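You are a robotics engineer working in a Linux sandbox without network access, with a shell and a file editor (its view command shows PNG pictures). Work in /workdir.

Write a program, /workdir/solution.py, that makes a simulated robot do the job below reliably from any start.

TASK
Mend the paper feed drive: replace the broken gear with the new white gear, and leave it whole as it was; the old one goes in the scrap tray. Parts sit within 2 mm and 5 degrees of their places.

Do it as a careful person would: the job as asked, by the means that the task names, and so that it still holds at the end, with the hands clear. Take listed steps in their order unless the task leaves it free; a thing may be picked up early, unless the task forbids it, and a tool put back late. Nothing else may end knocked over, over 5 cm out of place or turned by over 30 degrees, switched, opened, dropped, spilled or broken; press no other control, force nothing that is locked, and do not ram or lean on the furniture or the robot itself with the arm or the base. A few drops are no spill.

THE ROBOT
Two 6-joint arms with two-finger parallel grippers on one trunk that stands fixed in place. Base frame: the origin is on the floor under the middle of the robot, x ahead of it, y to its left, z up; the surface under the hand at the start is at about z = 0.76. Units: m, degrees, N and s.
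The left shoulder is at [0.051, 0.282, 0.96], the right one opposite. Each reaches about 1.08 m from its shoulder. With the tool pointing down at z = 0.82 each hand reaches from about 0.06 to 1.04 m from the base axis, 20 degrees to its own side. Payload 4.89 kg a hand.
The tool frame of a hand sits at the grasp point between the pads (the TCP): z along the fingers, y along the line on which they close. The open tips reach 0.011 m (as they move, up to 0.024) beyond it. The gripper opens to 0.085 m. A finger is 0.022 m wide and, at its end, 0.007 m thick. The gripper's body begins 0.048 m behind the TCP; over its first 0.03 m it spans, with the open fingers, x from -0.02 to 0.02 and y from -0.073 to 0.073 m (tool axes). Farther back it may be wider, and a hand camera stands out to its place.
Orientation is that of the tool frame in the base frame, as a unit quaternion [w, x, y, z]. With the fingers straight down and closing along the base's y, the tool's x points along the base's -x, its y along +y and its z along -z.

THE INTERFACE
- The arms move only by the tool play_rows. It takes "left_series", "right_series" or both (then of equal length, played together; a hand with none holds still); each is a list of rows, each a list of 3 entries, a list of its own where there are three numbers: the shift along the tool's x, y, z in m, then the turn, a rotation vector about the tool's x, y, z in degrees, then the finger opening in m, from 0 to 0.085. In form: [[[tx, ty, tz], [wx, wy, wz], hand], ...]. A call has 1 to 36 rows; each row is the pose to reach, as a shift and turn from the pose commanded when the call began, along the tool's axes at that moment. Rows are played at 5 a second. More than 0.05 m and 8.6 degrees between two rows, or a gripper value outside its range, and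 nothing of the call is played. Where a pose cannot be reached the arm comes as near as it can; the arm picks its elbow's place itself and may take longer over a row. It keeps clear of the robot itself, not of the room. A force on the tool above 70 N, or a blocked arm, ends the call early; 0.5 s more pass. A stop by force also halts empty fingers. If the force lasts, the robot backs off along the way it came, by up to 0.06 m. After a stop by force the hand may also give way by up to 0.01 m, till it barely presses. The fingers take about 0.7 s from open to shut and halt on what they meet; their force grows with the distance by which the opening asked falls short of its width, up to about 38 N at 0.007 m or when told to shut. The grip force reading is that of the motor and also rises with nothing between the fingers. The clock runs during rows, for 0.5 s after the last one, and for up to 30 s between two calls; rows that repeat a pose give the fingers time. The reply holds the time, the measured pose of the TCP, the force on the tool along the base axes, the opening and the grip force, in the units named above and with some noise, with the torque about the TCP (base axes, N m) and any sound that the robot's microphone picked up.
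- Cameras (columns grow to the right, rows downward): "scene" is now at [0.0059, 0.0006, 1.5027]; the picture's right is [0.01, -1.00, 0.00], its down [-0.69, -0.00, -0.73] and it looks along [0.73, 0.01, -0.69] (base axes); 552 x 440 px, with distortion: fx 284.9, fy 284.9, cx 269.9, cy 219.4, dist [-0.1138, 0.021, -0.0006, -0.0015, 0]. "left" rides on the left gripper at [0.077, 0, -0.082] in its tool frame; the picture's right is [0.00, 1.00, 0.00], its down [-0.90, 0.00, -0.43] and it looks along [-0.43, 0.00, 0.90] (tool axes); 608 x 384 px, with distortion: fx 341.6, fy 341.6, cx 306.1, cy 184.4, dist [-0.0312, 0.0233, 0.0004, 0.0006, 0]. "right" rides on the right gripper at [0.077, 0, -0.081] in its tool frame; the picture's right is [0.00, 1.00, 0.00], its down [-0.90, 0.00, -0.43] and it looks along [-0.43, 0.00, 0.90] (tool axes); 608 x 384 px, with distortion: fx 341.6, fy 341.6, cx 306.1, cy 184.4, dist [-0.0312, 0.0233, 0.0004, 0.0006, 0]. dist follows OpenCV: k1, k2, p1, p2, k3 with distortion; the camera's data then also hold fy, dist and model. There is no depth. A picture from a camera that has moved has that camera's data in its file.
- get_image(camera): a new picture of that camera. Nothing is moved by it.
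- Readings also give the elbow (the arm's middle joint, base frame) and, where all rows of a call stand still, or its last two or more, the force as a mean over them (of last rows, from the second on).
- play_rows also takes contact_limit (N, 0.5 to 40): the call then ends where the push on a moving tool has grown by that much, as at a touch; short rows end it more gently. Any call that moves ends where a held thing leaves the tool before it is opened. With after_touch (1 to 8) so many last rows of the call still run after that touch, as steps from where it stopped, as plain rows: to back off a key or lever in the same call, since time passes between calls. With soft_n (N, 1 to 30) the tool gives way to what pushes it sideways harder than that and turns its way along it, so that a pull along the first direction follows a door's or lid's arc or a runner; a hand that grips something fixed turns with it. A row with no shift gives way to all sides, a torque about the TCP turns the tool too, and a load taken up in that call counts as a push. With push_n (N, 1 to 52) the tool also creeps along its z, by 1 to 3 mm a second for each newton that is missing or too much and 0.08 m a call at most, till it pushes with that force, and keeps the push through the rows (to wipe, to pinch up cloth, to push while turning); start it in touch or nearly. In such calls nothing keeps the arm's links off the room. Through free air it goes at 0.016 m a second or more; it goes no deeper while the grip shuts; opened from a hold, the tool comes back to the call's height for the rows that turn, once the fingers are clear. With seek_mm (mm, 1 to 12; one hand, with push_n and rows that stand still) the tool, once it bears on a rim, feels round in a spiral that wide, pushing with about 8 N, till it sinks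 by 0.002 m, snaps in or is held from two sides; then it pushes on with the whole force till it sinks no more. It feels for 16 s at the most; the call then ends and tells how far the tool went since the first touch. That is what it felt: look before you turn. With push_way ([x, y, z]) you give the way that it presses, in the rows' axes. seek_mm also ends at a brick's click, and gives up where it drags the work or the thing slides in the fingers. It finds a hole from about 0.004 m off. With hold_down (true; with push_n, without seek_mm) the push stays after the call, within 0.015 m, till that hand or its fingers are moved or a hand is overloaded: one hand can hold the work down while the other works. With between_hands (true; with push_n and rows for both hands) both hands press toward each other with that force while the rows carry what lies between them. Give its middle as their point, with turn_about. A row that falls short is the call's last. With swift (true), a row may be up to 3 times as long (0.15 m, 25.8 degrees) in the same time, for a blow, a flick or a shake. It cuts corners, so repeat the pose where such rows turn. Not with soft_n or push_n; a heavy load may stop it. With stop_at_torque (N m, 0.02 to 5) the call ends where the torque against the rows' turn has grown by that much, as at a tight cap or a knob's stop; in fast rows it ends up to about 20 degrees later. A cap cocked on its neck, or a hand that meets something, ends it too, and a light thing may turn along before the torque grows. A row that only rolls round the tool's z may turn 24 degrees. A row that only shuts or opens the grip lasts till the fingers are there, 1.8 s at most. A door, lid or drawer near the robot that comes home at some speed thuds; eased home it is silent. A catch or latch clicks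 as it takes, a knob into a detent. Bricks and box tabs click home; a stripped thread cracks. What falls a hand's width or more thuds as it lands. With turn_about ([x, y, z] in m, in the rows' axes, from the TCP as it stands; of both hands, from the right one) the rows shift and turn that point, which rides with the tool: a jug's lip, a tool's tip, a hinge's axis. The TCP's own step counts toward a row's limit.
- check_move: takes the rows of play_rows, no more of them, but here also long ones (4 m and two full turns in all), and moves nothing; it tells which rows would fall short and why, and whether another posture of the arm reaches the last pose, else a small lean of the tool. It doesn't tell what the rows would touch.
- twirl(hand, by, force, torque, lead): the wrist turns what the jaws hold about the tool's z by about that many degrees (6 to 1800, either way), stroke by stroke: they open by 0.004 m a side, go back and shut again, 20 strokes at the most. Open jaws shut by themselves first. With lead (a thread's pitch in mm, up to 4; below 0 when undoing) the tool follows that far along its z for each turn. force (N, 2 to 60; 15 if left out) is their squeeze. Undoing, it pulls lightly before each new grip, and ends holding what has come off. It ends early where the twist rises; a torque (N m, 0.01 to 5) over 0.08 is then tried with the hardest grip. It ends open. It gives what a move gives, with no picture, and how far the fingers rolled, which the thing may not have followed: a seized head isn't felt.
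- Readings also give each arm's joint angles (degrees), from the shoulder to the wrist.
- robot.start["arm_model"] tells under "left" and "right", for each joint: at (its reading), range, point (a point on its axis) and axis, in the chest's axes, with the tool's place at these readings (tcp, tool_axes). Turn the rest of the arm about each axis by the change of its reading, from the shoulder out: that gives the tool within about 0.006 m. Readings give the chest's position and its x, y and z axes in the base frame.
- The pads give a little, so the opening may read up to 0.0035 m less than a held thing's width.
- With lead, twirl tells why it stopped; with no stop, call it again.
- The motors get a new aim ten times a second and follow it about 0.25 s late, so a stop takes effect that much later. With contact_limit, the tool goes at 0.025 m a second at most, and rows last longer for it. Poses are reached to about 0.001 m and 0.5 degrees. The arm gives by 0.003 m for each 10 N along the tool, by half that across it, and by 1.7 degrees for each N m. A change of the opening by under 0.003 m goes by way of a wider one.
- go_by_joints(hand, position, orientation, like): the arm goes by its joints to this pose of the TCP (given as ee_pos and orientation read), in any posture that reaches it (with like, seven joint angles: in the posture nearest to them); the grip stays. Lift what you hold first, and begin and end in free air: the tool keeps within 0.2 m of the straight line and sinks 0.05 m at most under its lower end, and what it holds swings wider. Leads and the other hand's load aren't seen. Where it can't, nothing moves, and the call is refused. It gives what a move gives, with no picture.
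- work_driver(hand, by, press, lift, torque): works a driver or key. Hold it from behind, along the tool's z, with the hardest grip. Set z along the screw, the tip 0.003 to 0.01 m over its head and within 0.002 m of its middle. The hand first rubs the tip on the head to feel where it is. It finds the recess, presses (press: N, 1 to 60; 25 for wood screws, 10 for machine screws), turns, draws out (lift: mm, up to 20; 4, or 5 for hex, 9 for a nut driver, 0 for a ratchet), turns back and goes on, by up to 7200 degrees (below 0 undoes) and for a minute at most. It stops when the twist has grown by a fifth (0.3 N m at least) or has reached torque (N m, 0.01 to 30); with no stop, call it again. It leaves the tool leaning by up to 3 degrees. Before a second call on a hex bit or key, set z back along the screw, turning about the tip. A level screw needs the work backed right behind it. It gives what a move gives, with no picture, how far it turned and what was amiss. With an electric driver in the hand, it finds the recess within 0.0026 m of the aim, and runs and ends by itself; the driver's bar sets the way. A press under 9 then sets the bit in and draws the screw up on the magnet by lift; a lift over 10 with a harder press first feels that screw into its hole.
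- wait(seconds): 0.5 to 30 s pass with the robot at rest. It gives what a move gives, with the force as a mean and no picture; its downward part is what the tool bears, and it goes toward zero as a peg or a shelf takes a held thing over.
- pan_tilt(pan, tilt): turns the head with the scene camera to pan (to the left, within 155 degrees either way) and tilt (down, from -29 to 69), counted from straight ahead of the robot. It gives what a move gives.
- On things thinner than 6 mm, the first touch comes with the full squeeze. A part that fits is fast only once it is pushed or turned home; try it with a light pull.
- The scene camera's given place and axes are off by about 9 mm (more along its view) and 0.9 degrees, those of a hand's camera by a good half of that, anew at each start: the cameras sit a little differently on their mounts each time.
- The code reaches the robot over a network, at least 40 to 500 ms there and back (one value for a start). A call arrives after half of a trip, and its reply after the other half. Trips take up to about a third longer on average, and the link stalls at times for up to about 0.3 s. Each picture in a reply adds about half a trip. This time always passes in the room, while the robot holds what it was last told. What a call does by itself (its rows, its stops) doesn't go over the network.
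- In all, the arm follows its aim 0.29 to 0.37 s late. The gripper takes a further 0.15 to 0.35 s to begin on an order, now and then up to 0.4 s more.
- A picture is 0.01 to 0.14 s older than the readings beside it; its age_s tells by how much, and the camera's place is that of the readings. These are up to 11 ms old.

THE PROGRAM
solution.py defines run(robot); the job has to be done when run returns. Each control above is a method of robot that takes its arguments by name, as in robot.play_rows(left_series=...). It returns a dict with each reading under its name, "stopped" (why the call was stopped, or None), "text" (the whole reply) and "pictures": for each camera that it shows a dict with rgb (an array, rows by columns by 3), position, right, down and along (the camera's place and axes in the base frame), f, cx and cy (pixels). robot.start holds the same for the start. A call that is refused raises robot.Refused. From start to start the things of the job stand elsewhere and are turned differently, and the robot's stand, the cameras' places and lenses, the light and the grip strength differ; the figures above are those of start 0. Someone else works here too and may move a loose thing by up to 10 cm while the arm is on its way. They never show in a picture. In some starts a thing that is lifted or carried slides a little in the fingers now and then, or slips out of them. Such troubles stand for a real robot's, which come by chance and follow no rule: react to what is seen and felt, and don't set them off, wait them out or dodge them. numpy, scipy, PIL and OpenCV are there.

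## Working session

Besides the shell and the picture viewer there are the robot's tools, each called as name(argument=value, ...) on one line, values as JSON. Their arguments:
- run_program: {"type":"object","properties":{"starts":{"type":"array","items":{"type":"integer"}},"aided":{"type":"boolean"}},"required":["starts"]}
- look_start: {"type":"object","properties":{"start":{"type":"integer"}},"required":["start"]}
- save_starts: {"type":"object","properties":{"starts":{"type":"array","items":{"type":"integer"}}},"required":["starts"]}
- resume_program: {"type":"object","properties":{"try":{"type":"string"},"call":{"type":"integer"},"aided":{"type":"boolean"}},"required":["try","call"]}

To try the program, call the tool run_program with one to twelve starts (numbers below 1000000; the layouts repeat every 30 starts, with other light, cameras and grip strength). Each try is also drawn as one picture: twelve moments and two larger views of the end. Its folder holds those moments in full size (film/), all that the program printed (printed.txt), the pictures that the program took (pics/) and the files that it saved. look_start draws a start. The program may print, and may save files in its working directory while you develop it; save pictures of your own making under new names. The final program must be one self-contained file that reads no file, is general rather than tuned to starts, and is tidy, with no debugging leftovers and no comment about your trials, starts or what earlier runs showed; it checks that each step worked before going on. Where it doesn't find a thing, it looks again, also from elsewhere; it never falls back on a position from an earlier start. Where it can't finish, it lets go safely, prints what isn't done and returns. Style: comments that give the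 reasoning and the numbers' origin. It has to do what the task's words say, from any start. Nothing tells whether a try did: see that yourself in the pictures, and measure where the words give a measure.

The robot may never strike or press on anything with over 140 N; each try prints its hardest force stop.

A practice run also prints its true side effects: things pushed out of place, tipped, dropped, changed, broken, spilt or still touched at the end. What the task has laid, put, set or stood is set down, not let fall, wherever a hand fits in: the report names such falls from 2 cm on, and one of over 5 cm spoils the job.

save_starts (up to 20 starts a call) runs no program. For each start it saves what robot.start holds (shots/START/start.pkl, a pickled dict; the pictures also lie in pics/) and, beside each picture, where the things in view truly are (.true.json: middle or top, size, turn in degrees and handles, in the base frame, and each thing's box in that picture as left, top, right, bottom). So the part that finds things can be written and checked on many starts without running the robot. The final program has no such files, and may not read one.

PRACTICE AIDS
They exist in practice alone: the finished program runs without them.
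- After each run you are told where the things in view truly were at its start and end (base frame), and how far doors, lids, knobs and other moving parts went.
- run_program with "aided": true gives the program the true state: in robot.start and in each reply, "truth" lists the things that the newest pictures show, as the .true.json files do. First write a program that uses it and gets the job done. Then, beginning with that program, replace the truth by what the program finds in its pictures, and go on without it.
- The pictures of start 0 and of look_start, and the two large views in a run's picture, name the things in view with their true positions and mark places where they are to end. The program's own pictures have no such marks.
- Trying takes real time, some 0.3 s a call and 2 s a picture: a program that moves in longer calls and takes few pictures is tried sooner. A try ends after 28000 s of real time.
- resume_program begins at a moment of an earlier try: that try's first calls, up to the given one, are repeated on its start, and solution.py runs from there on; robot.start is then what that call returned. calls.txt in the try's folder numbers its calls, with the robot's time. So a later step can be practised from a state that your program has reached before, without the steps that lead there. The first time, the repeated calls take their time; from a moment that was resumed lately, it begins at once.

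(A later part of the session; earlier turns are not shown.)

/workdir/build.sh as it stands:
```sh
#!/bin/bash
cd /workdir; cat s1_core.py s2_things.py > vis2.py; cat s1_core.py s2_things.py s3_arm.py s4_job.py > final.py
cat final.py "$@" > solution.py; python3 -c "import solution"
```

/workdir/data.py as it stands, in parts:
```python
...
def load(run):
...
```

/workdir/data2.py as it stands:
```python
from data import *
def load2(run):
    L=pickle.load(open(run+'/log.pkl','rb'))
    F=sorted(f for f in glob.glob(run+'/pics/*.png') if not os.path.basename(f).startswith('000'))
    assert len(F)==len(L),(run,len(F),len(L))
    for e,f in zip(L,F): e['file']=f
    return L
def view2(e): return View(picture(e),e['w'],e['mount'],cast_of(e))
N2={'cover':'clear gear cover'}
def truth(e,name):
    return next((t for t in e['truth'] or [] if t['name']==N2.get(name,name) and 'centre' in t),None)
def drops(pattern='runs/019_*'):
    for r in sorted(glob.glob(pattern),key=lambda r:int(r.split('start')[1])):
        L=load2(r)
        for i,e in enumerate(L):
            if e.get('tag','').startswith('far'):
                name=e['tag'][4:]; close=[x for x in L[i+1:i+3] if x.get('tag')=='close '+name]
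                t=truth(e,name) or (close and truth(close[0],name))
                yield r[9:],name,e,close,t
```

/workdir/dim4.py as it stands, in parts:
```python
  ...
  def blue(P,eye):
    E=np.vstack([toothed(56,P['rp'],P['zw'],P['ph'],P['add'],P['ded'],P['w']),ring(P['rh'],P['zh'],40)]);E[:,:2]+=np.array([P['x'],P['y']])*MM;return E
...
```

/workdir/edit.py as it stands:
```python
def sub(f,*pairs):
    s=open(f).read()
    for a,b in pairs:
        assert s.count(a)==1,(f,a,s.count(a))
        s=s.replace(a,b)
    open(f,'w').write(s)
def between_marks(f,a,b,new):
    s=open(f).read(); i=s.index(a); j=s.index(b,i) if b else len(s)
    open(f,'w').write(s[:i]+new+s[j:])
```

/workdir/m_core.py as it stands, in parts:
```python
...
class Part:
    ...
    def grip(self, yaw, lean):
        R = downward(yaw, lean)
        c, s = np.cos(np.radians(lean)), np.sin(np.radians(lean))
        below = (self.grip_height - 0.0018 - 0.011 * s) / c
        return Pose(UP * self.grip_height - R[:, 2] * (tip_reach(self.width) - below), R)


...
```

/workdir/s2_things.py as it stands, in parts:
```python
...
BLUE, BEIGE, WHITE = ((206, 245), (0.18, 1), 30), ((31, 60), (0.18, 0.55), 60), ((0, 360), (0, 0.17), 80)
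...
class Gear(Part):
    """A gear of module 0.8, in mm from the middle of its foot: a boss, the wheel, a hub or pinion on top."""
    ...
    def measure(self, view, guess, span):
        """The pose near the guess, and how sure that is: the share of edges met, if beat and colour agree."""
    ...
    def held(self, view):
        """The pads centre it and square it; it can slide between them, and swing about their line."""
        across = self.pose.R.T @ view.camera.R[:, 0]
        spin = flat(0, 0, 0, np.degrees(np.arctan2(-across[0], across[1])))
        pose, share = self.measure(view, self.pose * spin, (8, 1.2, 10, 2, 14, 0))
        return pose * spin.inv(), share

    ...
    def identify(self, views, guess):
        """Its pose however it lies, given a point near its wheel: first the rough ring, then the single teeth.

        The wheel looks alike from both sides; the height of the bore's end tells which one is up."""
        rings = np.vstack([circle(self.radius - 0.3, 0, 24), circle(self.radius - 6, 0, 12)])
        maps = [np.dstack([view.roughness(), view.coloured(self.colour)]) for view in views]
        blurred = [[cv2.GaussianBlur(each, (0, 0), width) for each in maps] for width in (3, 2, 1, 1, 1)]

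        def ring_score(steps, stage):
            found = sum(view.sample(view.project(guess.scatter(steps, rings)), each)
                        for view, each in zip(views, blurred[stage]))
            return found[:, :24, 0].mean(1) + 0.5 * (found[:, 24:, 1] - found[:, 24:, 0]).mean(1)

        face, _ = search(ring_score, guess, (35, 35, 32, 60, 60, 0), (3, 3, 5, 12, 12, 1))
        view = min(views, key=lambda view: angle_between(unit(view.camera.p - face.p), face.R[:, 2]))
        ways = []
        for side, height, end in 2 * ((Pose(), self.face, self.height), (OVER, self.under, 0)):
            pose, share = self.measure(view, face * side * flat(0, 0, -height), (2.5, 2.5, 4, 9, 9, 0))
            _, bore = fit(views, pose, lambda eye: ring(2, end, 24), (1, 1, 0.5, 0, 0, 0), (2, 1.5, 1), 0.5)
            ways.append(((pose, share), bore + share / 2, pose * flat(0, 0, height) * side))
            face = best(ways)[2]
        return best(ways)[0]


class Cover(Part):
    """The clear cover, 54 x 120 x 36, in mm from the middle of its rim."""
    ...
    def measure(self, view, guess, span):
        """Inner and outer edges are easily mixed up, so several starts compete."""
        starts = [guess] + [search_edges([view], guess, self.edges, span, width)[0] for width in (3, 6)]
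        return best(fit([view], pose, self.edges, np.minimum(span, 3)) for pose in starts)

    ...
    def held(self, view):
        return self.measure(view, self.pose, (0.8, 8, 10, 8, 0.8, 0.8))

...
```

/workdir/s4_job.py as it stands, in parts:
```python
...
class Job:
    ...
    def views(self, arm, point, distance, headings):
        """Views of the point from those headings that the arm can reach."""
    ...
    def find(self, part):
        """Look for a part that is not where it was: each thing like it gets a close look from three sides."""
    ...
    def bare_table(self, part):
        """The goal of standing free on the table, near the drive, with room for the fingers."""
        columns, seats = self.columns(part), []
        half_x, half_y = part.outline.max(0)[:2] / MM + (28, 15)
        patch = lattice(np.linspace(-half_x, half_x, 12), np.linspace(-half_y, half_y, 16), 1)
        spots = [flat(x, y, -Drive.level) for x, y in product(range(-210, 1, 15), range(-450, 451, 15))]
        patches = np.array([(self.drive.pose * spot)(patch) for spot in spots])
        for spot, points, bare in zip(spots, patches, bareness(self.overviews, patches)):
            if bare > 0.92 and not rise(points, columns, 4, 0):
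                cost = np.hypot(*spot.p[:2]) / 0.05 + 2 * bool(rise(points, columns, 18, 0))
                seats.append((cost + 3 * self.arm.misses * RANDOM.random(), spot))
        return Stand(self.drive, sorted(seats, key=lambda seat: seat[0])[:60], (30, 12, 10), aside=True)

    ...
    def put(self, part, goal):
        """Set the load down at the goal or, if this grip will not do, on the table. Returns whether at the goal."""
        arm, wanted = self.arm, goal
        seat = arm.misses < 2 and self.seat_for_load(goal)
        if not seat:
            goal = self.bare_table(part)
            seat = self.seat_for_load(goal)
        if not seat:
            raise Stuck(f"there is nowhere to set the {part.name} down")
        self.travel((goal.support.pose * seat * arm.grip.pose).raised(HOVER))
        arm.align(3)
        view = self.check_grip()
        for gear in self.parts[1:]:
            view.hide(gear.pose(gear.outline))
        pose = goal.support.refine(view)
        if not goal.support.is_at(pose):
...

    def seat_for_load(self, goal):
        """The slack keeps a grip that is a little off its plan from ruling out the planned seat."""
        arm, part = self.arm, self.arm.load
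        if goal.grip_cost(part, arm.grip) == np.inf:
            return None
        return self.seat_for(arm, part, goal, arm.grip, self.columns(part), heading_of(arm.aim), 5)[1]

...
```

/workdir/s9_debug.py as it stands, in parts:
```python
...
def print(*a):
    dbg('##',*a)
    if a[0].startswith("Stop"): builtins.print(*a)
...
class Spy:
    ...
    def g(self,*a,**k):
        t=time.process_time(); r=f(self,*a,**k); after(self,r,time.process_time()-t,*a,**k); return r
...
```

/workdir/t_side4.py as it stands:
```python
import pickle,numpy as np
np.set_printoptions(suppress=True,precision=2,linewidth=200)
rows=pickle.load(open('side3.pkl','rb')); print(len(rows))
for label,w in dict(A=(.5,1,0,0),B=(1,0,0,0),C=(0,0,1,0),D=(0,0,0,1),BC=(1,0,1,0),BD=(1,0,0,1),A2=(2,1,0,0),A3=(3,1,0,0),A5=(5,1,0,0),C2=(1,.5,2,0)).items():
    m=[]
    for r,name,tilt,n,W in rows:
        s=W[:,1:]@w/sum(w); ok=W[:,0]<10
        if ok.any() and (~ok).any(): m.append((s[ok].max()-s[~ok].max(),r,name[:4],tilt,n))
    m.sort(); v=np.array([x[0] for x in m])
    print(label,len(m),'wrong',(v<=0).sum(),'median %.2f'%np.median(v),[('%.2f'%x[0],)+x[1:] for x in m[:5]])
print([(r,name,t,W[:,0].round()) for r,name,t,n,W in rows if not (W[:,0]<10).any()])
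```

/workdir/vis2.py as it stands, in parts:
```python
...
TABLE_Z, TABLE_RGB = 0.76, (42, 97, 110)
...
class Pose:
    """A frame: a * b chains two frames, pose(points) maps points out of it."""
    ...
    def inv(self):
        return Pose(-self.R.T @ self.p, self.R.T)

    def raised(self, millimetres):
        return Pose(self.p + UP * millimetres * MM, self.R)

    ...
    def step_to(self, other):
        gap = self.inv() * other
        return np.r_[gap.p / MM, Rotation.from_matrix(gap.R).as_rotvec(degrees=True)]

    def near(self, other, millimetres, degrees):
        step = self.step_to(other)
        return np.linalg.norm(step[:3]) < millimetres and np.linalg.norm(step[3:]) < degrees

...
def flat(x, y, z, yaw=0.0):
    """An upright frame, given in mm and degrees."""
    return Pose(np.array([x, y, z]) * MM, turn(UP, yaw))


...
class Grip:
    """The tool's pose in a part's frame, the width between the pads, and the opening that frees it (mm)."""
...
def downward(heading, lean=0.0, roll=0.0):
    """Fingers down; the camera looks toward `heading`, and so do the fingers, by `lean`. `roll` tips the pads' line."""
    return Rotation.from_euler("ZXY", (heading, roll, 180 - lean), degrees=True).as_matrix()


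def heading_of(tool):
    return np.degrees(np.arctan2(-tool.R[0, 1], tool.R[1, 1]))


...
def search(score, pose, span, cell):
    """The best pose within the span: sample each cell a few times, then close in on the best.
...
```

```bash
cd /workdir && sed -i "s/dict(A=.*).items()/dict(C2=(1,.5,2,0),a=(1,1,3,0),b=(0,1,3,0),c=(2,1,3,0),d=(1,1,1,0),e=(2,1,2,0),f=(1.5,1,3,0),g=(1,1,4,0),h=(0,1,0,3),i=(0,1,0,6)).items()/" t_side4.py && python3 t_side4.py
```

```text
218
C2 218 wrong 0 median 0.20 [('0.01', '026_start90', 'blue', 180, 3), ('0.01', 'start2', 'blue', 37, 2), ('0.04', '038_start143', 'blue', 0, 3), ('0.05', 'start2', 'blue', 37, 2), ('0.06', '039_start152', 'whit', 143, 3)]
a 218 wrong 1 median 0.23 [('-0.01', '026_start90', 'blue', 180, 3), ('0.04', 'start2', 'blue', 37, 2), ('0.05', '039_start152', 'whit', 143, 3), ('0.05', '038_start143', 'blue', 0, 3), ('0.05', '032_start141', 'brok', 0, 3)]
b 218 wrong 1 median 0.25 [('-0.04', '026_start90', 'blue', 180, 3), ('0.02', '032_start141', 'brok', 0, 3), ('0.02', '032_start141', 'brok', 0, 3), ('0.02', '039_start152', 'whit', 143, 3), ('0.03', '038_start143', 'blue', 0, 3)]
c 218 wrong 0 median 0.21 [('0.01', '026_start90', 'blue', 180, 3), ('0.02', 'start2', 'blue', 37, 2), ('0.04', '026_start90', 'blue', 37, 3), ('0.05', 'start2', 'blue', 37, 2), ('0.05', '026_start90', 'blue', 37, 3)]
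d 218 wrong 1 median 0.28 [('-0.01', '026_start90', 'blue', 37, 3), ('0.00', '026_start90', 'blue', 180, 3), ('0.01', '026_start90', 'blue', 37, 3), ('0.04', 'start3', 'whit', 141, 2), ('0.05', '039_start152', 'whit', 143, 3)]
e 218 wrong 0 median 0.22 [('0.01', '026_start90', 'blue', 37, 3), ('0.02', 'start2', 'blue', 37, 2), ('0.02', '026_start90', 'blue', 180, 3), ('0.03', '026_start90', 'blue', 37, 3), ('0.05', 'start3', 'whit', 141, 2)]
f 218 wrong 0 median 0.22 [('0.00', '026_start90', 'blue', 180, 3), ('0.03', 'start2', 'blue', 37, 2), ('0.05', '038_start143', 'blue', 0, 3), ('0.05', '039_start152', 'whit', 143, 3), ('0.06', '026_start90', 'blue', 37, 3)]
g 218 wrong 1 median 0.22 [('-0.01', '026_start90', 'blue', 180, 3), ('0.03', '038_start143', 'blue', 0, 3), ('0.03', 'start2', 'blue', 37, 2), ('0.05', '039_start152', 'whit', 143, 3), ('0.05', '032_start141', 'brok', 0, 3)]
h 218 wrong 0 median 0.23 [('0.03', '026_start90', 'blue', 37, 3), ('0.04', '026_start90', 'blue', 37, 3), ('0.04', '026_start95', 'brok', 180, 3), ('0.04', '024_start65', 'brok', 42, 3), ('0.06', 'start3', 'whit', 141, 2)]
i 218 wrong 0 median 0.19 [('0.01', '024_start65', 'brok', 42, 3), ('0.03', 'start5', 'brok', 53, 2), ('0.05', '026_start90', 'blue', 37, 3), ('0.05', '026_start90', 'blue', 37, 3), ('0.06', 'start2', 'blue', 37, 2)]
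[]
```

```bash
cd /workdir && cat > p19.py <<'E'
from edit import *
sub('s2_things.py',
('''        The wheel looks alike from both sides; the height of the bore's end tells which one is up."""''',
 '''        The wheel looks alike from both sides; the height of the bore's end tells which one is up.
        Each view has a vote on that, and so has the bore as all views show it together."""'''),
('''            ways.append(((pose, share), bore + share / 2, pose * flat(0, 0, height) * side))''',
 '''            votes = sum(self.measure(each, pose, (2, 2, 3, 4, 4, 0))[1] for each in views)
            ways.append(((pose, share), bore + votes, pose * flat(0, 0, height) * side))'''),
('''(8, 1.2, 10, 2, 14, 0)''','''(8, 1.2, 14, 2, 14, 0)'''),
('''(0.8, 8, 10, 8, 0.8, 0.8)''','''(0.8, 8, 14, 8, 0.8, 0.8)'''))
sub('s4_job.py',
('''[:60], (30, 12, 10), aside=True)''','''[:60], (30, 18, 10), aside=True)'''),
('''        seat = arm.misses < 2 and self.seat_for_load(goal)
        if not seat:
            goal = self.bare_table(part)
            seat = self.seat_for_load(goal)
''','''        seat = arm.misses < 2 and self.seat_for_load(goal, 5)
        if not seat:
            # Where it has slid up the fingers, their tips meet the table first; it may then drop up to 17 mm.
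            goal = self.bare_table(part)
            seat = self.seat_for_load(goal, 5) or self.seat_for_load(goal, 18)
'''),
('''    def seat_for_load(self, goal):''','''    def seat_for_load(self, goal, slack):'''),
('''heading_of(arm.aim), 5)[1]''','''heading_of(arm.aim), slack)[1]'''))
E
python3 p19.py && ./build.sh s9_debug.py && cat > t_held.py <<'E'
from data2 import *
import sys
P={g.name:g for g in (Cover(),Gear("blue gear", BLUE, 56, 13.2, 18, 27),Gear("broken gear", BEIGE, 50, 6.8, 11.7, 22), Gear("white gear", WHITE, 50, 6.8, 11.7, 22))}
res={}
for r in sorted(glob.glob('runs/039_*')):
    L=load2(r)
    for e in L:
        if 'check_grip' in e['by'] and e['after'] and 'lower' not in e['by']:
            name=list(e['after'])[0]; p,R,sh=e['after'][name]; ref=Pose(p,R)
            if sh<.55 or ref.tilt>10: continue
            v=view2(e); g=P[name]
            for dz in (0,13,-13):
                g.pose=ref.raised(dz); q,s=g.held(v)
                ok=q.near(ref,2.5,4)
                res.setdefault((name,dz),[]).append('.' if ok and s>.5 else 'u' if s<=.5 else 'X')
                if not ok and s>.5: print(r,e['n'],name,dz,ref.step_to(q),s,sh)
for k,v in sorted(res.items()): print(k,''.join(v))
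E
time python3 t_held.py
```

```text
('blue gear', -13) .......................
('blue gear', 0) .......................
('blue gear', 13) .......................
('broken gear', -13) ..........
('broken gear', 0) ..........
('broken gear', 13) ..........
('cover', -13) .......................
('cover', 0) .......................
('cover', 13) .......................
('white gear', -13) ...........
('white gear', 0) ...........
('white gear', 13) ...........
real	1m38.304s
user	1m10.253s
sys	0m13.999s
```

run_program(starts=[150,152,143,43,96,122,159,160,161,162], aided=true)

```text
start 150: the program ran to its end; ended at 230 s after 113 calls; force stops 0; side effects: none; picture: runs/040_start150/film.png
truly, at the start (base frame, m): black gear middle [0.79, 0.043, 0.81], turned -90.0 degrees; white gear middle [0.672, 0.172, 0.777], turned -71.0 degrees; blue gear middle [0.79, -0.012, 0.816], turned -90.0 degrees; clear gear cover middle [0.79, 0.02, 0.82], turned -90.0 degrees; broken gear middle [0.79, 0.016, 0.814], turned -90.0 degrees; scrap tray top [0.721, -0.245, 0.764], turned -92.0 degrees; scrap tray middle [0.721, -0.245, 0.772], turned -92.0 degrees; gear peg board middle [0.695, 0.22, 0.768], turned -71.0 degrees; printer module middle [0.908, -0.319, 0.779], turned 88.0 degrees; small module board middle [0.927, -0.319, 0.786], turned 88.0 degrees; leaflet middle [0.98, 0.199, 0.893], turned -98.0 degrees; printer module middle [0.909, -0.399, 0.779], turned 88.0 degrees
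truly, at the end (base frame, m): black gear middle [0.79, 0.043, 0.81], turned -90.0 degrees; white gear middle [0.79, 0.016, 0.814], turned -76.0 degrees; blue gear middle [0.79, -0.013, 0.816], turned -89.0 degrees; clear gear cover middle [0.79, 0.02, 0.82], turned -90.0 degrees; broken gear middle [0.721, -0.245, 0.775], turned -92.0 degrees; scrap tray top [0.721, -0.245, 0.764], turned -92.0 degrees

start 152: the program ran to its end; ended at 235 s after 115 calls; force stops 0; side effects: none; picture: runs/040_start152/film.png
truly, at the start (base frame, m): black gear middle [0.84, -0.007, 0.81], turned -90.0 degrees; white gear middle [0.74, 0.186, 0.777], turned -78.0 degrees; blue gear middle [0.84, -0.062, 0.816], turned -90.0 degrees; clear gear cover middle [0.84, -0.03, 0.82], turned -90.0 degrees; broken gear middle [0.84, -0.034, 0.814], turned -90.0 degrees; scrap tray top [0.786, -0.324, 0.764], turned -109.0 degrees; scrap tray middle [0.786, -0.324, 0.772], turned -109.0 degrees; gear peg board middle [0.769, 0.231, 0.768], turned -78.0 degrees
truly, at the end (base frame, m): black gear middle [0.84, -0.007, 0.81], turned -90.0 degrees; white gear middle [0.84, -0.034, 0.814], turned -76.0 degrees; blue gear middle [0.84, -0.063, 0.816], turned -88.0 degrees; clear gear cover middle [0.84, -0.03, 0.82], turned -90.0 degrees; broken gear middle [0.786, -0.324, 0.775], turned -94.0 degrees; scrap tray top [0.786, -0.324, 0.764], turned -109.0 degrees

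start 143: the program ran to its end; ended at 255 s after 107 calls; force stops 0; side effects: none; picture: runs/040_start143/film.png
truly, at the start (base frame, m): black gear middle [0.89, -0.057, 0.81], turned -90.0 degrees; white gear middle [0.758, 0.107, 0.777], turned -99.0 degrees; blue gear middle [0.89, -0.112, 0.816], turned -90.0 degrees; clear gear cover middle [0.89, -0.08, 0.82], turned -90.0 degrees; broken gear middle [0.89, -0.084, 0.814], turned -90.0 degrees; scrap tray top [0.878, -0.343, 0.764], turned -94.0 degrees; gear peg board middle [0.801, 0.138, 0.768], turned -99.0 degrees; scrap tray middle [0.878, -0.343, 0.772], turned -94.0 degrees
truly, at the end (base frame, m): black gear middle [0.89, -0.057, 0.81], turned -90.0 degrees; white gear middle [0.89, -0.084, 0.814], turned -105.0 degrees; blue gear middle [0.89, -0.112, 0.816], turned -90.0 degrees; clear gear cover middle [0.89, -0.08, 0.82], turned -90.0 degrees; broken gear middle [0.879, -0.343, 0.775], turned -95.0 degrees; scrap tray top [0.878, -0.343, 0.764], turned -94.0 degrees

start 43: the program ran to its end; ended at 271 s after 124 calls; force stops 0; side effects: none; picture: runs/040_start43/film.png
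truly, at the start (base frame, m): black gear middle [0.84, 0.143, 0.81], turned -90.0 degrees; white gear middle [0.714, 0.325, 0.777], turned -115.0 degrees; blue gear middle [0.84, 0.088, 0.816], turned -90.0 degrees; clear gear cover middle [0.84, 0.12, 0.82], turned -90.0 degrees; broken gear middle [0.84, 0.116, 0.814], turned -90.0 degrees; scrap tray top [0.736, -0.062, 0.764], turned -68.0 degrees; scrap tray middle [0.736, -0.062, 0.772], turned -68.0 degrees; gear peg board middle [0.765, 0.343, 0.768], turned -115.0 degrees
truly, at the end (base frame, m): black gear middle [0.84, 0.143, 0.81], turned -90.0 degrees; white gear middle [0.84, 0.117, 0.814], turned -120.0 degrees; blue gear middle [0.84, 0.087, 0.817], turned 136.0 degrees; clear gear cover middle [0.84, 0.12, 0.82], turned -90.0 degrees; broken gear middle [0.737, -0.061, 0.775], turned -82.0 degrees; scrap tray top [0.736, -0.062, 0.764], turned -68.0 degrees; gear peg board middle [0.764, 0.344, 0.768], turned -115.0 degrees

start 96: the program ran to its end; ended at 290 s after 131 calls; force stops 0; side effects: none; picture: runs/040_start96/film.png
truly, at the start (base frame, m): black gear middle [0.79, 0.143, 0.81], turned -90.0 degrees; white gear middle [0.677, 0.357, 0.777], turned -94.0 degrees; blue gear middle [0.79, 0.088, 0.816], turned -90.0 degrees; clear gear cover middle [0.79, 0.12, 0.82], turned -90.0 degrees; broken gear middle [0.79, 0.116, 0.814], turned -90.0 degrees; scrap tray top [0.695, 0.033, 0.767], turned 58.0 degrees; scrap tray middle [0.695, 0.033, 0.775], turned 58.0 degrees; gear peg board middle [0.718, 0.392, 0.768], turned -94.0 degrees
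truly, at the end (base frame, m): black gear middle [0.79, 0.143, 0.81], turned -90.0 degrees; white gear middle [0.79, 0.116, 0.814], turned -90.0 degrees; blue gear middle [0.79, 0.088, 0.816], turned -80.0 degrees; clear gear cover middle [0.79, 0.12, 0.82], turned -90.0 degrees; broken gear middle [0.695, 0.032, 0.778], turned -100.0 degrees; scrap tray top [0.695, 0.033, 0.767], turned 58.0 degrees; gear peg board middle [0.714, 0.393, 0.768], turned -95.0 degrees

start 122: the program ran to its end; ended at 230 s after 104 calls; force stops 0; side effects: none; picture: runs/040_start122/film.png
truly, at the start (base frame, m): black gear middle [0.84, -0.007, 0.81], turned -90.0 degrees; white gear middle [0.74, 0.186, 0.777], turned -78.0 degrees; blue gear middle [0.84, -0.062, 0.816], turned -90.0 degrees; clear gear cover middle [0.84, -0.03, 0.82], turned -90.0 degrees; broken gear middle [0.84, -0.034, 0.814], turned -90.0 degrees; scrap tray top [0.786, -0.324, 0.764], turned -109.0 degrees; gear peg board middle [0.769, 0.231, 0.768], turned -78.0 degrees
truly, at the end (base frame, m): black gear middle [0.84, -0.007, 0.81], turned -90.0 degrees; white gear middle [0.84, -0.034, 0.814], turned -76.0 degrees; blue gear middle [0.84, -0.062, 0.816], turned -87.0 degrees; clear gear cover middle [0.84, -0.03, 0.82], turned -90.0 degrees; broken gear middle [0.786, -0.324, 0.775], turned -95.0 degrees; scrap tray top [0.786, -0.324, 0.764], turned -109.0 degrees

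start 159: the program ran to its end; ended at 234 s after 110 calls; force stops 0; side effects: none; picture: runs/040_start159/film.png
truly, at the start (base frame, m): black gear middle [0.84, 0.043, 0.81], turned -90.0 degrees; white gear middle [0.75, 0.242, 0.777], turned -104.0 degrees; blue gear middle [0.84, -0.012, 0.816], turned -90.0 degrees; clear gear cover middle [0.84, 0.02, 0.82], turned -90.0 degrees; broken gear middle [0.84, 0.016, 0.814], turned -90.0 degrees; scrap tray top [0.728, 0.047, 0.767], turned 120.0 degrees; gear peg board middle [0.797, 0.27, 0.768], turned -104.0 degrees; scrap tray middle [0.728, 0.047, 0.775], turned 120.0 degrees; leaflet middle [1.017, 0.175, 0.893], turned -93.0 degrees
truly, at the end (base frame, m): black gear middle [0.84, 0.043, 0.81], turned -90.0 degrees; white gear middle [0.84, 0.016, 0.814], turned -105.0 degrees; blue gear middle [0.84, -0.013, 0.816], turned -96.0 degrees; clear gear cover middle [0.84, 0.02, 0.82], turned -90.0 degrees; broken gear middle [0.728, 0.047, 0.778], turned -90.0 degrees; scrap tray top [0.728, 0.047, 0.767], turned 120.0 degrees

start 160: the program ran to its end; ended at 248 s after 107 calls; force stops 0; side effects: none; picture: runs/040_start160/film.png
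truly, at the start (base frame, m): black gear middle [0.74, 0.043, 0.81], turned -90.0 degrees; white gear middle [0.656, 0.214, 0.777], turned -98.0 degrees; blue gear middle [0.74, -0.012, 0.816], turned -90.0 degrees; clear gear cover middle [0.74, 0.02, 0.82], turned -90.0 degrees; broken gear middle [0.74, 0.016, 0.814], turned -90.0 degrees; scrap tray top [0.643, -0.192, 0.764], turned -61.0 degrees; gear peg board middle [0.699, 0.246, 0.768], turned -98.0 degrees; scrap tray middle [0.643, -0.192, 0.772], turned -61.0 degrees; leaflet middle [0.93, 0.205, 0.893], turned -86.0 degrees; printer module middle [0.858, -0.319, 0.779], turned 88.0 degrees; small module board middle [0.877, -0.319, 0.786], turned 88.0 degrees
truly, at the end (base frame, m): black gear middle [0.74, 0.043, 0.81], turned -90.0 degrees; white gear middle [0.74, 0.016, 0.814], turned -105.0 degrees; blue gear middle [0.74, -0.013, 0.817], turned -91.0 degrees; clear gear cover middle [0.74, 0.02, 0.82], turned -90.0 degrees; broken gear middle [0.644, -0.192, 0.775], turned -91.0 degrees; scrap tray top [0.643, -0.192, 0.764], turned -61.0 degrees

start 161: the program ran to its end; ended at 238 s after 109 calls; force stops 0; side effects: none; picture: runs/040_start161/film.png
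truly, at the start (base frame, m): black gear middle [0.79, 0.093, 0.81], turned -90.0 degrees; white gear middle [0.708, 0.236, 0.777], turned -79.0 degrees; blue gear middle [0.79, 0.038, 0.816], turned -90.0 degrees; clear gear cover middle [0.79, 0.07, 0.82], turned -90.0 degrees; broken gear middle [0.79, 0.066, 0.814], turned -90.0 degrees; scrap tray top [0.759, -0.228, 0.764], turned -107.0 degrees; gear peg board middle [0.737, 0.281, 0.768], turned -79.0 degrees; scrap tray middle [0.759, -0.228, 0.772], turned -107.0 degrees
truly, at the end (base frame, m): black gear middle [0.79, 0.093, 0.81], turned -90.0 degrees; white gear middle [0.79, 0.067, 0.814], turned -75.0 degrees; blue gear middle [0.79, 0.037, 0.816], turned -90.0 degrees; clear gear cover middle [0.79, 0.07, 0.82], turned -90.0 degrees; broken gear middle [0.758, -0.228, 0.775], turned -93.0 degrees; scrap tray top [0.759, -0.228, 0.764], turned -107.0 degrees

start 162: the program ran to its end; ended at 255 s after 108 calls; force stops 0; side effects: none; picture: runs/040_start162/film.png
truly, at the start (base frame, m): black gear middle [0.84, -0.057, 0.81], turned -90.0 degrees; white gear middle [0.748, 0.127, 0.777], turned -103.0 degrees; blue gear middle [0.84, -0.112, 0.816], turned -90.0 degrees; clear gear cover middle [0.84, -0.08, 0.82], turned -90.0 degrees; broken gear middle [0.84, -0.084, 0.814], turned -90.0 degrees; scrap tray top [0.746, -0.056, 0.767], turned -50.0 degrees; gear peg board middle [0.794, 0.156, 0.768], turned -103.0 degrees
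truly, at the end (base frame, m): black gear middle [0.84, -0.057, 0.81], turned -90.0 degrees; white gear middle [0.84, -0.084, 0.814], turned -105.0 degrees; blue gear middle [0.84, -0.112, 0.817], turned -98.0 degrees; clear gear cover middle [0.84, -0.08, 0.82], turned -90.0 degrees; broken gear middle [0.746, -0.056, 0.779], turned -95.0 degrees; scrap tray top [0.746, -0.056, 0.767], turned -50.0 degrees
```

```bash
cd /workdir; for r in runs/040_*; do echo "== $r"; grep -E "## (Going|Stop)" $r/debug.txt; done; python3 - <<'E'
import glob,re,numpy as np
for f in sorted(glob.glob('runs/040*/debug.txt')):
    for l in open(f):
        m=re.search(r'pic (\d+) held (\w+ ?\w*) \[.*share ([\d.]+) step \[(.*?)\]',l)
        if m:
            s=np.array(m.group(4).split(),float)
            if (np.abs(s[:3]).max()>3.5 or np.abs(s[3:]).max()>6) or float(m.group(3))<0.55: print(f[5:-10],m.group(1),m.group(2),m.group(3),s, l[l.find('err'):].strip())
E
```

```text
== runs/040_start122
== runs/040_start143
== runs/040_start150
== runs/040_start152
== runs/040_start159
== runs/040_start160
== runs/040_start161
== runs/040_start162
== runs/040_start43
## Going on from a fresh look: the blue gear slipped out of the fingers.
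== runs/040_start96
## Going on from a fresh look: the blue gear did not go home.
## Going on from a fresh look: the broken gear slipped out of the fingers.
040_start122 27 cover 0.86 [-0.2 -0.4 -5.9 -0.6 -0.2 -0.1] err [ 0.3 -0.1  0.9] true tilt 0 yaw 0.0 0.3s
040_start143 26 cover 0.82 [ 0.1 -0.1 -6.4 -0.4 -0.4  0.2] err [ 0.3 -0.2  0.2] true tilt 0 yaw 0.0 0.3s
040_start152 27 cover 0.75 [  0.2  -0.  -12.4  -0.3   1.   -0.1] err [ 0.9 -0.4  0.6] true tilt 1 yaw 0.0 0.3s
040_start159 12 cover 0.93 [ 0.2 -0.1 -4.8 -0.3  0.   0.3] err [ 0.7 -0.3  0.3] true tilt 0 yaw 0.0 0.4s
040_start96 33 cover 0.81 [ 0.9 -0.3 -3.6 -0.4  0.2 -0.2] err [ 0.9 -1.0  0.4] true tilt 1 yaw 0.0 0.3s
```

```bash
cd /workdir && cat s9_resume.py; grep -n -B16 -A22 "did not go home" runs/040_start96/debug.txt | cut -c1-230; sed -n 44,60p runs/039_start150/calls.txt | cut -c1-150
```

```text
# resume at the last step: all is in place but the cover, which has been dropped
def steps(self):
    def state():
        self.white.pose=self.drive.pose*Drive.MIDDLE; self.broken.pose=self.tray.pose*Pose()
        self.cover.pose=self.drive.pose*flat(-70,0,-42); self.cover.lost=True
    return [("find the things", self.survey),("state",state),("refit the cover", partial(self.bring, self.cover, self.home)),("check the scrap tray", self.check_tray)]
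Job.steps=steps
40-    36 r travel park t79 24 [ 497.1 -500.7 1075.6] h-0 e [-2.9 -0.7 -4.4] F [0.1 0.4 0.5] w85.4
41-    37 l travel take t84 18 [789.3  83.7 866.8] h-90 e [-0.5 -2.8 -3.4] F [-0.4 -0.2  1.1] w57.2
42-    38 l align take t85 3 [790.5  85.9 870.9] h-90 e [ 0.7 -0.6  0.7] F [0.6 0.6 0.2] w57.2
43-  pic 14 standing blue gear [790.9  86.8 803.0] yaw -0.1 tilt 0.0 share 0.85 step [ 1.1  0.3 -0.0  0.0  0.0 -0.0] err [ 0.9 -1.2  0.5] true tilt 0 yaw 0.0 0.2s
44-    40 l take bring t88 11 [792.3  86.8 829.2] h-90 e [1.4 0.0 3.0] F [-0.5 -0.3  0.2] w57.2
45-    41 l align take t90 3 [791.1  86.6 827.0] h-90 e [ 0.2 -0.2  0.8] F [ 0.2 -0.1  0.1] w57.2
46-    42 l spread take t92 3 [790.3  86.7 827.6] h-90 e [-0.6 -0.1  1.4] F [0.2 0.5 3.1] w44.1
47-    43 l take bring t93 5 [790.5  86.6 838.5] h-90 e [-0.4 -0.2  0.3] F [-3.3  0.0 -1.0] w44.1
48-    44 l take bring t95 6 [791.5  86.0 869.8] h-90 e [ 0.6 -0.8 -0.4] F [ 0.6 -0.2 -0.4] w44.1
49-    45 l travel put t100 18 [753.2 350.6 836.0] h-93 e [-0.8 -0.5  1.4] F [ 0.2 -0.1 -0.2] w43.9
50-  pic 15 held blue gear [754.1 350.5 813.6] yaw -3.3 tilt 0.3 share 0.86 step [ 1.0 -0.1  2.2 -0.5 -0.2 -0.0] err [ 1.1 -0.5  1.1] true tilt 0 yaw 2.0 0.4s
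51-  pic 15 refine peg board [719.1 396.4 766.0] yaw -4.3 tilt 0.0 [ 0.6  5.1  0.0  0.0  0.0 -0.8] err [1.1 4.4] true tilt 0 yaw -4.0
52-    47 l lower put t104 12 [753.4 355.4 805.2] h-94 e [-0.4 -0.2  0.7] F [ 0.5 -0.4 -0.3] w43.9
53-    48 l lower put t106 14 [753.3 355.4 799.3] h-94 e [-0.5 -0.2 13.8] F [ 0.1 -0.3  0.4] w43.9 stopped in row 9 (left hand): the force on the tool changed by as much
54-    49 l lower put t113 3 [751.5 350.7 788.0] h-94 e [ -1.8  -4.7 -11.3] F [ 0.3 -0.4  1.8] w43.9 the left tool went since the first touch: [-0.0016, -0.0046, -0.0111] stopped in row 3 (left hand): it sank and bears again, or i
55-    50 l put bring t116 11 [752.5 350.6 833.3] h-94 e [ 1.0 -0.1 -0.2] F [-0.1 -0.4 -0.3] w43.0
56:## Going on from a fresh look: the blue gear did not go home.
57-    51 l travel put t118 5 [755.3 355.2 833.1] h-94 e [ 1.5 -0.4 -0.4] F [-0.3 -0.2 -0.2] w43.0
58-  pic 16 held blue gear [755.9 354.7 812.7] yaw -4.0 tilt 1.2 share 0.82 step [ 0.1 -0.5  3.1 -1.3  0.3  0.0] err [ 1.0 -1.0  0.2] true tilt 1 yaw 6.0 0.5s
59-  pic 16 refine peg board [717.0 392.9 766.0] yaw -4.7 tilt 0.0 [-1.9 -3.6  0.0  0.0  0.0 -0.4] err [1.0 0.9] true tilt 0 yaw -4.0
60-    53 l lower put t122 13 [752.2 352.1 800.7] h-94 e [ 1.1  0.2 -0.7] F [ 1.1  0.3 -0.6] w43.0
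61-    54 l align lower t123 2 [751.2 352.1 801.0] h-95 e [ 0.1  0.2 -0.4] F [-0.3  0.0  0.4] w43.0
62-    55 l lower put t125 14 [751.1 352.1 797.1] h-95 e [-0.0  0.2 14.7] F [-0.1  0.6  0.3] w43.0 stopped in row 7 (left hand): the force on the tool changed by as much
63-    56 l lower put t129 3 [750.2 351.3 788.2] h-95 e [-0.9 -0.8 -8.9] F [-1.1 -1.3  1.6] w43.0 the left tool went since the first touch: [-0.0011, -0.0005, -0.0086] stopped in row 3 (left hand): it sank and bears again, or is h
64-    57 l lower put t130 3 [750.2 351.3 788.2] h-95 e [0.0 0.0 4.8] F [ 0.0 -1.3  0.3] w43.0 stopped in row 3 (left hand): the force on the tool changed by as much
65-    58 l spread let_go t132 3 [750.2 351.3 788.2] h-95 e [0.0 0.0 0.0] F [-0.3  0.8  0.4] w57.2
66-    59 l let_go put t134 8 [750.0 351.1 831.7] h-95 e [-0.2  0.3 -0.5] F [ 0.6 -0.2  0.1] w57.2
67-  pic 17 placed blue gear [751.1 351.3 765.8] yaw -4.9 tilt 0.2 share 0.93 step [ 0.2  0.4 -2.1  0.6 -0.3 -0.0] err [ 1.1 -0.7  0.3] true tilt 0 yaw 5.0 0.2s
68-## Done: take the blue gear off.
69-PLAN broken gear left h-90 Goal lean0 roll0 rho0 [-0.0  0.0 23.9] w39/52 0.2s
70-    61 l travel take t138 11 [790.0 117.8 869.9] h-90 e [ 0.1  2.5 -1.0] F [ 0.6 -0.6 -0.6] w52.2
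71-  pic 18 standing broken gear [790.9 115.4 803.0] yaw -0.1 tilt 0.0 share 0.81 step [ 1.1  0.0 -0.0  0.0  0.0 -0.0] err [ 0.9 -0.6 -0.0] true tilt 0 yaw 0.0 0.2s
72-    63 l take bring t141 11 [791.4 115.3 826.5] h-90 e [ 0.5 -0.1 -0.4] F [-0.5  0.4  0.1] w52.2
73-    64 l spread take t143 3 [790.4 115.3 826.7] h-90 e [-0.5 -0.1 -0.2] F [-3.1  0.2  0.2] w39.3
74-    65 l take bring t145 5 [790.3 115.3 837.7] h-90 e [-0.6 -0.1 -1.2] F [-3.5  0.9  0.0] w39.3
75-## Going on from a fresh look: the broken gear slipped out of the fingers.
76-    67 l travel views t151 17 [ 712.4  115.4 1003.3] h-0 e [-0.1 -0.2  0.4] F [-0.1  0.6  0.3] w84.9
77-  spot peg board 0.66 [720.2 386.7 766.0] yaw -95.6 tilt 0.0 err [ 5.2 -6.3] true tilt 0 yaw -5.0
78-  spot scrap tray 0.81 [695.0  31.4 764.0] yaw 148.8 tilt 0.0 err [-0.0 -1.6] true tilt 3 yaw 148.0
44 85.9 s play_rows
45 87.8 s play_rows
46 92.4 s play_rows
47 92.5 s get_image
48 96.7 s play_rows
49 99.4 s play_rows
50 116.7 s play_rows
51 118.0 s play_rows
52 118.2 s get_image
53 121.2 s play_rows
54 125.7 s play_rows
55 127.4 s play_rows
56 129.7 s play_rows
57 135.2 s play_rows
```

```bash
cd /workdir && python3 - <<'E'
import pickle,numpy as np
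L=pickle.load(open('runs/039_start150/log.pkl','rb'))
e=L[16]
poses={k:(p.tolist(),R.tolist()) for k,(p,R) in e['poses'].items()}
mounts={x['side']:(x['mount'].tolist()) for x in L}
casts={x['side']:x['cast'].tolist() for x in L if x['cast'] is not None}
ov=[(x['n'],x['side']) for x in L if 'survey' in x['by'] and 'calibrate' not in x['by'] and 'locate' not in x['by']]
print(ov)
open('s9_slid.py','w').write(f'''
POSES={poses}
MOUNTS={mounts}
CASTS={casts}
def steps(self):
    def state():
        for t in self.parts+self.supports: t.pose=Pose(*POSES[t.name])
        for a in self.arms: a.mount=np.array(MOUNTS[a.side]); a.cast=np.array(CASTS[a.side],np.float32)
        arm=self.arm; arm.opening=0; self.part=arm.load=self.blue; arm.grip=Grip(Pose((0,0,0.0158),downward(90)),43.8,56.8); arm.misses=1
        self.blue.pose=arm.pose*arm.grip.pose.inv()
        self.overviews=[v for p in [(0.8,0.3),(0.82,0),(0.8,-0.3),(0.7,0.1)] for v in self.views(arm,np.array([*p,TABLE_Z]),0.4,[0])]
    return [("state",state)]+_steps(self)[2:]
_steps=Job.steps; Job.steps=steps
''')
E
./build.sh s9_debug.py s9_slid.py
```

```text
[(1, 'left'), (2, 'left'), (7, 'right')]
```

resume_program(try="039_start150", call=53, aided=true)

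```text
start 150: the program ran to its end; ended at 290 s after 81 calls; force stops 0; side effects: none; picture: runs/041_start150/film.png
truly, at the start (base frame, m): black gear middle [0.79, 0.043, 0.81], turned -90.0 degrees; white gear middle [0.672, 0.172, 0.777], turned -71.0 degrees; blue gear middle [0.79, -0.012, 0.816], turned -90.0 degrees; clear gear cover middle [0.79, 0.02, 0.82], turned -90.0 degrees; broken gear middle [0.79, 0.016, 0.814], turned -90.0 degrees; scrap tray top [0.721, -0.245, 0.764], turned -92.0 degrees; scrap tray middle [0.721, -0.245, 0.772], turned -92.0 degrees; gear peg board middle [0.695, 0.22, 0.768], turned -71.0 degrees; printer module middle [0.908, -0.319, 0.779], turned 88.0 degrees; small module board middle [0.927, -0.319, 0.786], turned 88.0 degrees; leaflet middle [0.98, 0.199, 0.893], turned -98.0 degrees; printer module middle [0.909, -0.399, 0.779], turned 88.0 degrees
truly, at the end (base frame, m): black gear middle [0.79, 0.043, 0.81], turned -90.0 degrees; white gear middle [0.79, 0.016, 0.814], turned -78.0 degrees; blue gear middle [0.79, -0.013, 0.816], turned -79.0 degrees; clear gear cover middle [0.79, 0.02, 0.82], turned -90.0 degrees; broken gear middle [0.721, -0.244, 0.775], turned -92.0 degrees; scrap tray top [0.721, -0.245, 0.764], turned -92.0 degrees
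```

```bash
cd /workdir && sed -n 8,26p runs/041_start150/debug.txt | cut -c1-230
```

```text
    11 r lower put t151 13 [ 639.5 -100.0  782.2] h89 e [-0.6 -1.0  1.5] F [0.1 0.4 3.6] w43.0
    12 r lower put t152 14 [639.6 -99.9 782.3] h89 e [-0.5 -0.9 20.6] F [0.5 0.0 0.2] w43.0 stopped in row 3 (right hand): the force on the tool changed by as muc
    13 r spread let_go t154 3 [638.3 -99.8 782.3] h89 e [-1.3  0.1  0.0] F [ 0.6  0.1 -0.6] w56.8
    14 r let_go put t156 8 [ 639.2 -100.0  826.9] h89 e [-0.2  0.0  0.6] F [ 0.1 -0.8  0.8] w56.8
  pic 6 placed blue gear [ 639.0 -100.8  759.9] yaw -0.6 tilt 0.1 share 0.99 step [-1.1 -0.7 -6.7 -0.3  0.4 -0.0] err [1.0 0.2 0.4] true tilt 0 yaw 11.0 0.2s
## Done: take the blue gear off.
PLAN broken gear right h90 Goal lean-0 roll-0 rho0 [-0.0 -0.0 23.9] w39/52 0.2s
    16 r travel take t159 9 [789.5  15.8 871.1] h90 e [-1.3 -0.7  0.2] F [-0.2 -0.3 -0.6] w52.2
  pic 7 standing broken gear [790.8  16.3 803.0] yaw -0.2 tilt 0.0 share 0.83 step [-0.0 -0.2  0.0  0.0 -0.0  0.0] err [0.8 0.3 0.0] true tilt 0 yaw 0.0 0.2s
    18 r take bring t162 11 [790.6  18.2 827.3] h90 e [-0.2  1.9  0.4] F [ 0.6  0.7 -0.8] w52.2
    19 r align take t163 2 [790.2  17.2 826.3] h90 e [-0.6  0.9 -0.6] F [ 0.2 -0.4  0.4] w52.2
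    20 r spread take t165 3 [789.6  17.3 826.5] h90 e [-1.2  1.0 -0.4] F [0.5 0.4 0.1] w38.9
    21 r take bring t167 5 [790.3  17.3 839.3] h90 e [-0.5  1.0  0.4] F [-0.2 -0.7 -0.1] w38.9
    22 r take bring t169 6 [789.7  17.1 870.4] h90 e [-1.1  0.8 -0.5] F [-0.4 -0.8 -0.1] w38.9
    23 r travel put t173 18 [ 720.8 -242.9  832.3] h88 e [-0.3  0.9  0.8] F [ 0.2  0.5 -0.6] w38.9
  pic 8 held broken gear [ 721.5 -243.2  809.2] yaw -1.9 tilt 0.8 share 0.76 step [ 0.8  0.6  0.4 -0.0  0.6  0.0] err [0.7 0.8 0.2] true tilt 1 yaw -2.0 0.4s
  pic 8 refine scrap tray [ 721.0 -244.6  764.0] yaw -2.3 tilt 0.0 [0.0 0.0 0.0 0.0 0.0 0.0] err [0.0 0.4] true tilt 0 yaw -2.0
    25 r lower put t177 13 [ 720.9 -243.9  791.6] h88 e [ 0.4  0.2 -0.7] F [-0.3 -0.3  0.3] w38.9
    26 r lower put t179 14 [ 721.1 -242.6  787.6] h88 e [ 0.6  1.5 14.3] F [-0.5 -0.5  0.6] w38.9 stopped in row 6 (right hand): the force on the tool changed by as muc
```

```bash
cd /workdir && ./build.sh s9_debug.py && cat > sumup.sh <<'E'
#!/bin/bash
cd /workdir; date
for r in runs/$1_*; do o=$(grep -E "## (Going|Stop|DROP|The hand)" $r/debug.txt | sed 's/## Going on from a fresh look: the //' | cut -c1-110 | tr '\n' '|'); [ -n "$o" ] && echo "$r: $o"; done
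python3 - $1 <<'F'
import glob,re,sys,numpy as np
for f in sorted(glob.glob('runs/%s*/debug.txt'%sys.argv[1])):
    for l in open(f):
        m=re.search(r'pic (\d+) (held|placed|standing|identify) (\w+ ?\w*) \[.*tilt ([\d.]+) share ([\d.]+) step \[(.*?)\] err \[(.*?)\] true tilt (\d+)',l)
        if m:
            s=np.array(m.group(6).split(),float); e=np.array(m.group(7).split(),float); sh=float(m.group(5))
            bad=sh>0.5 and (np.abs(e).max()>3.2 or abs(float(m.group(4))-float(m.group(8)))>6)
            if bad or sh<0.56 or (m.group(2)=='held' and (np.abs(s[:3]).max()>6 or np.abs(s[3:]).max()>6)): print(f[9:-10],*m.group(1,2,3,5),'tilt',m.group(4),m.group(8),'step',s,'err',e,'BAD'*bool(bad))
F
E
chmod +x sumup.sh
```

```text
(no output)
```

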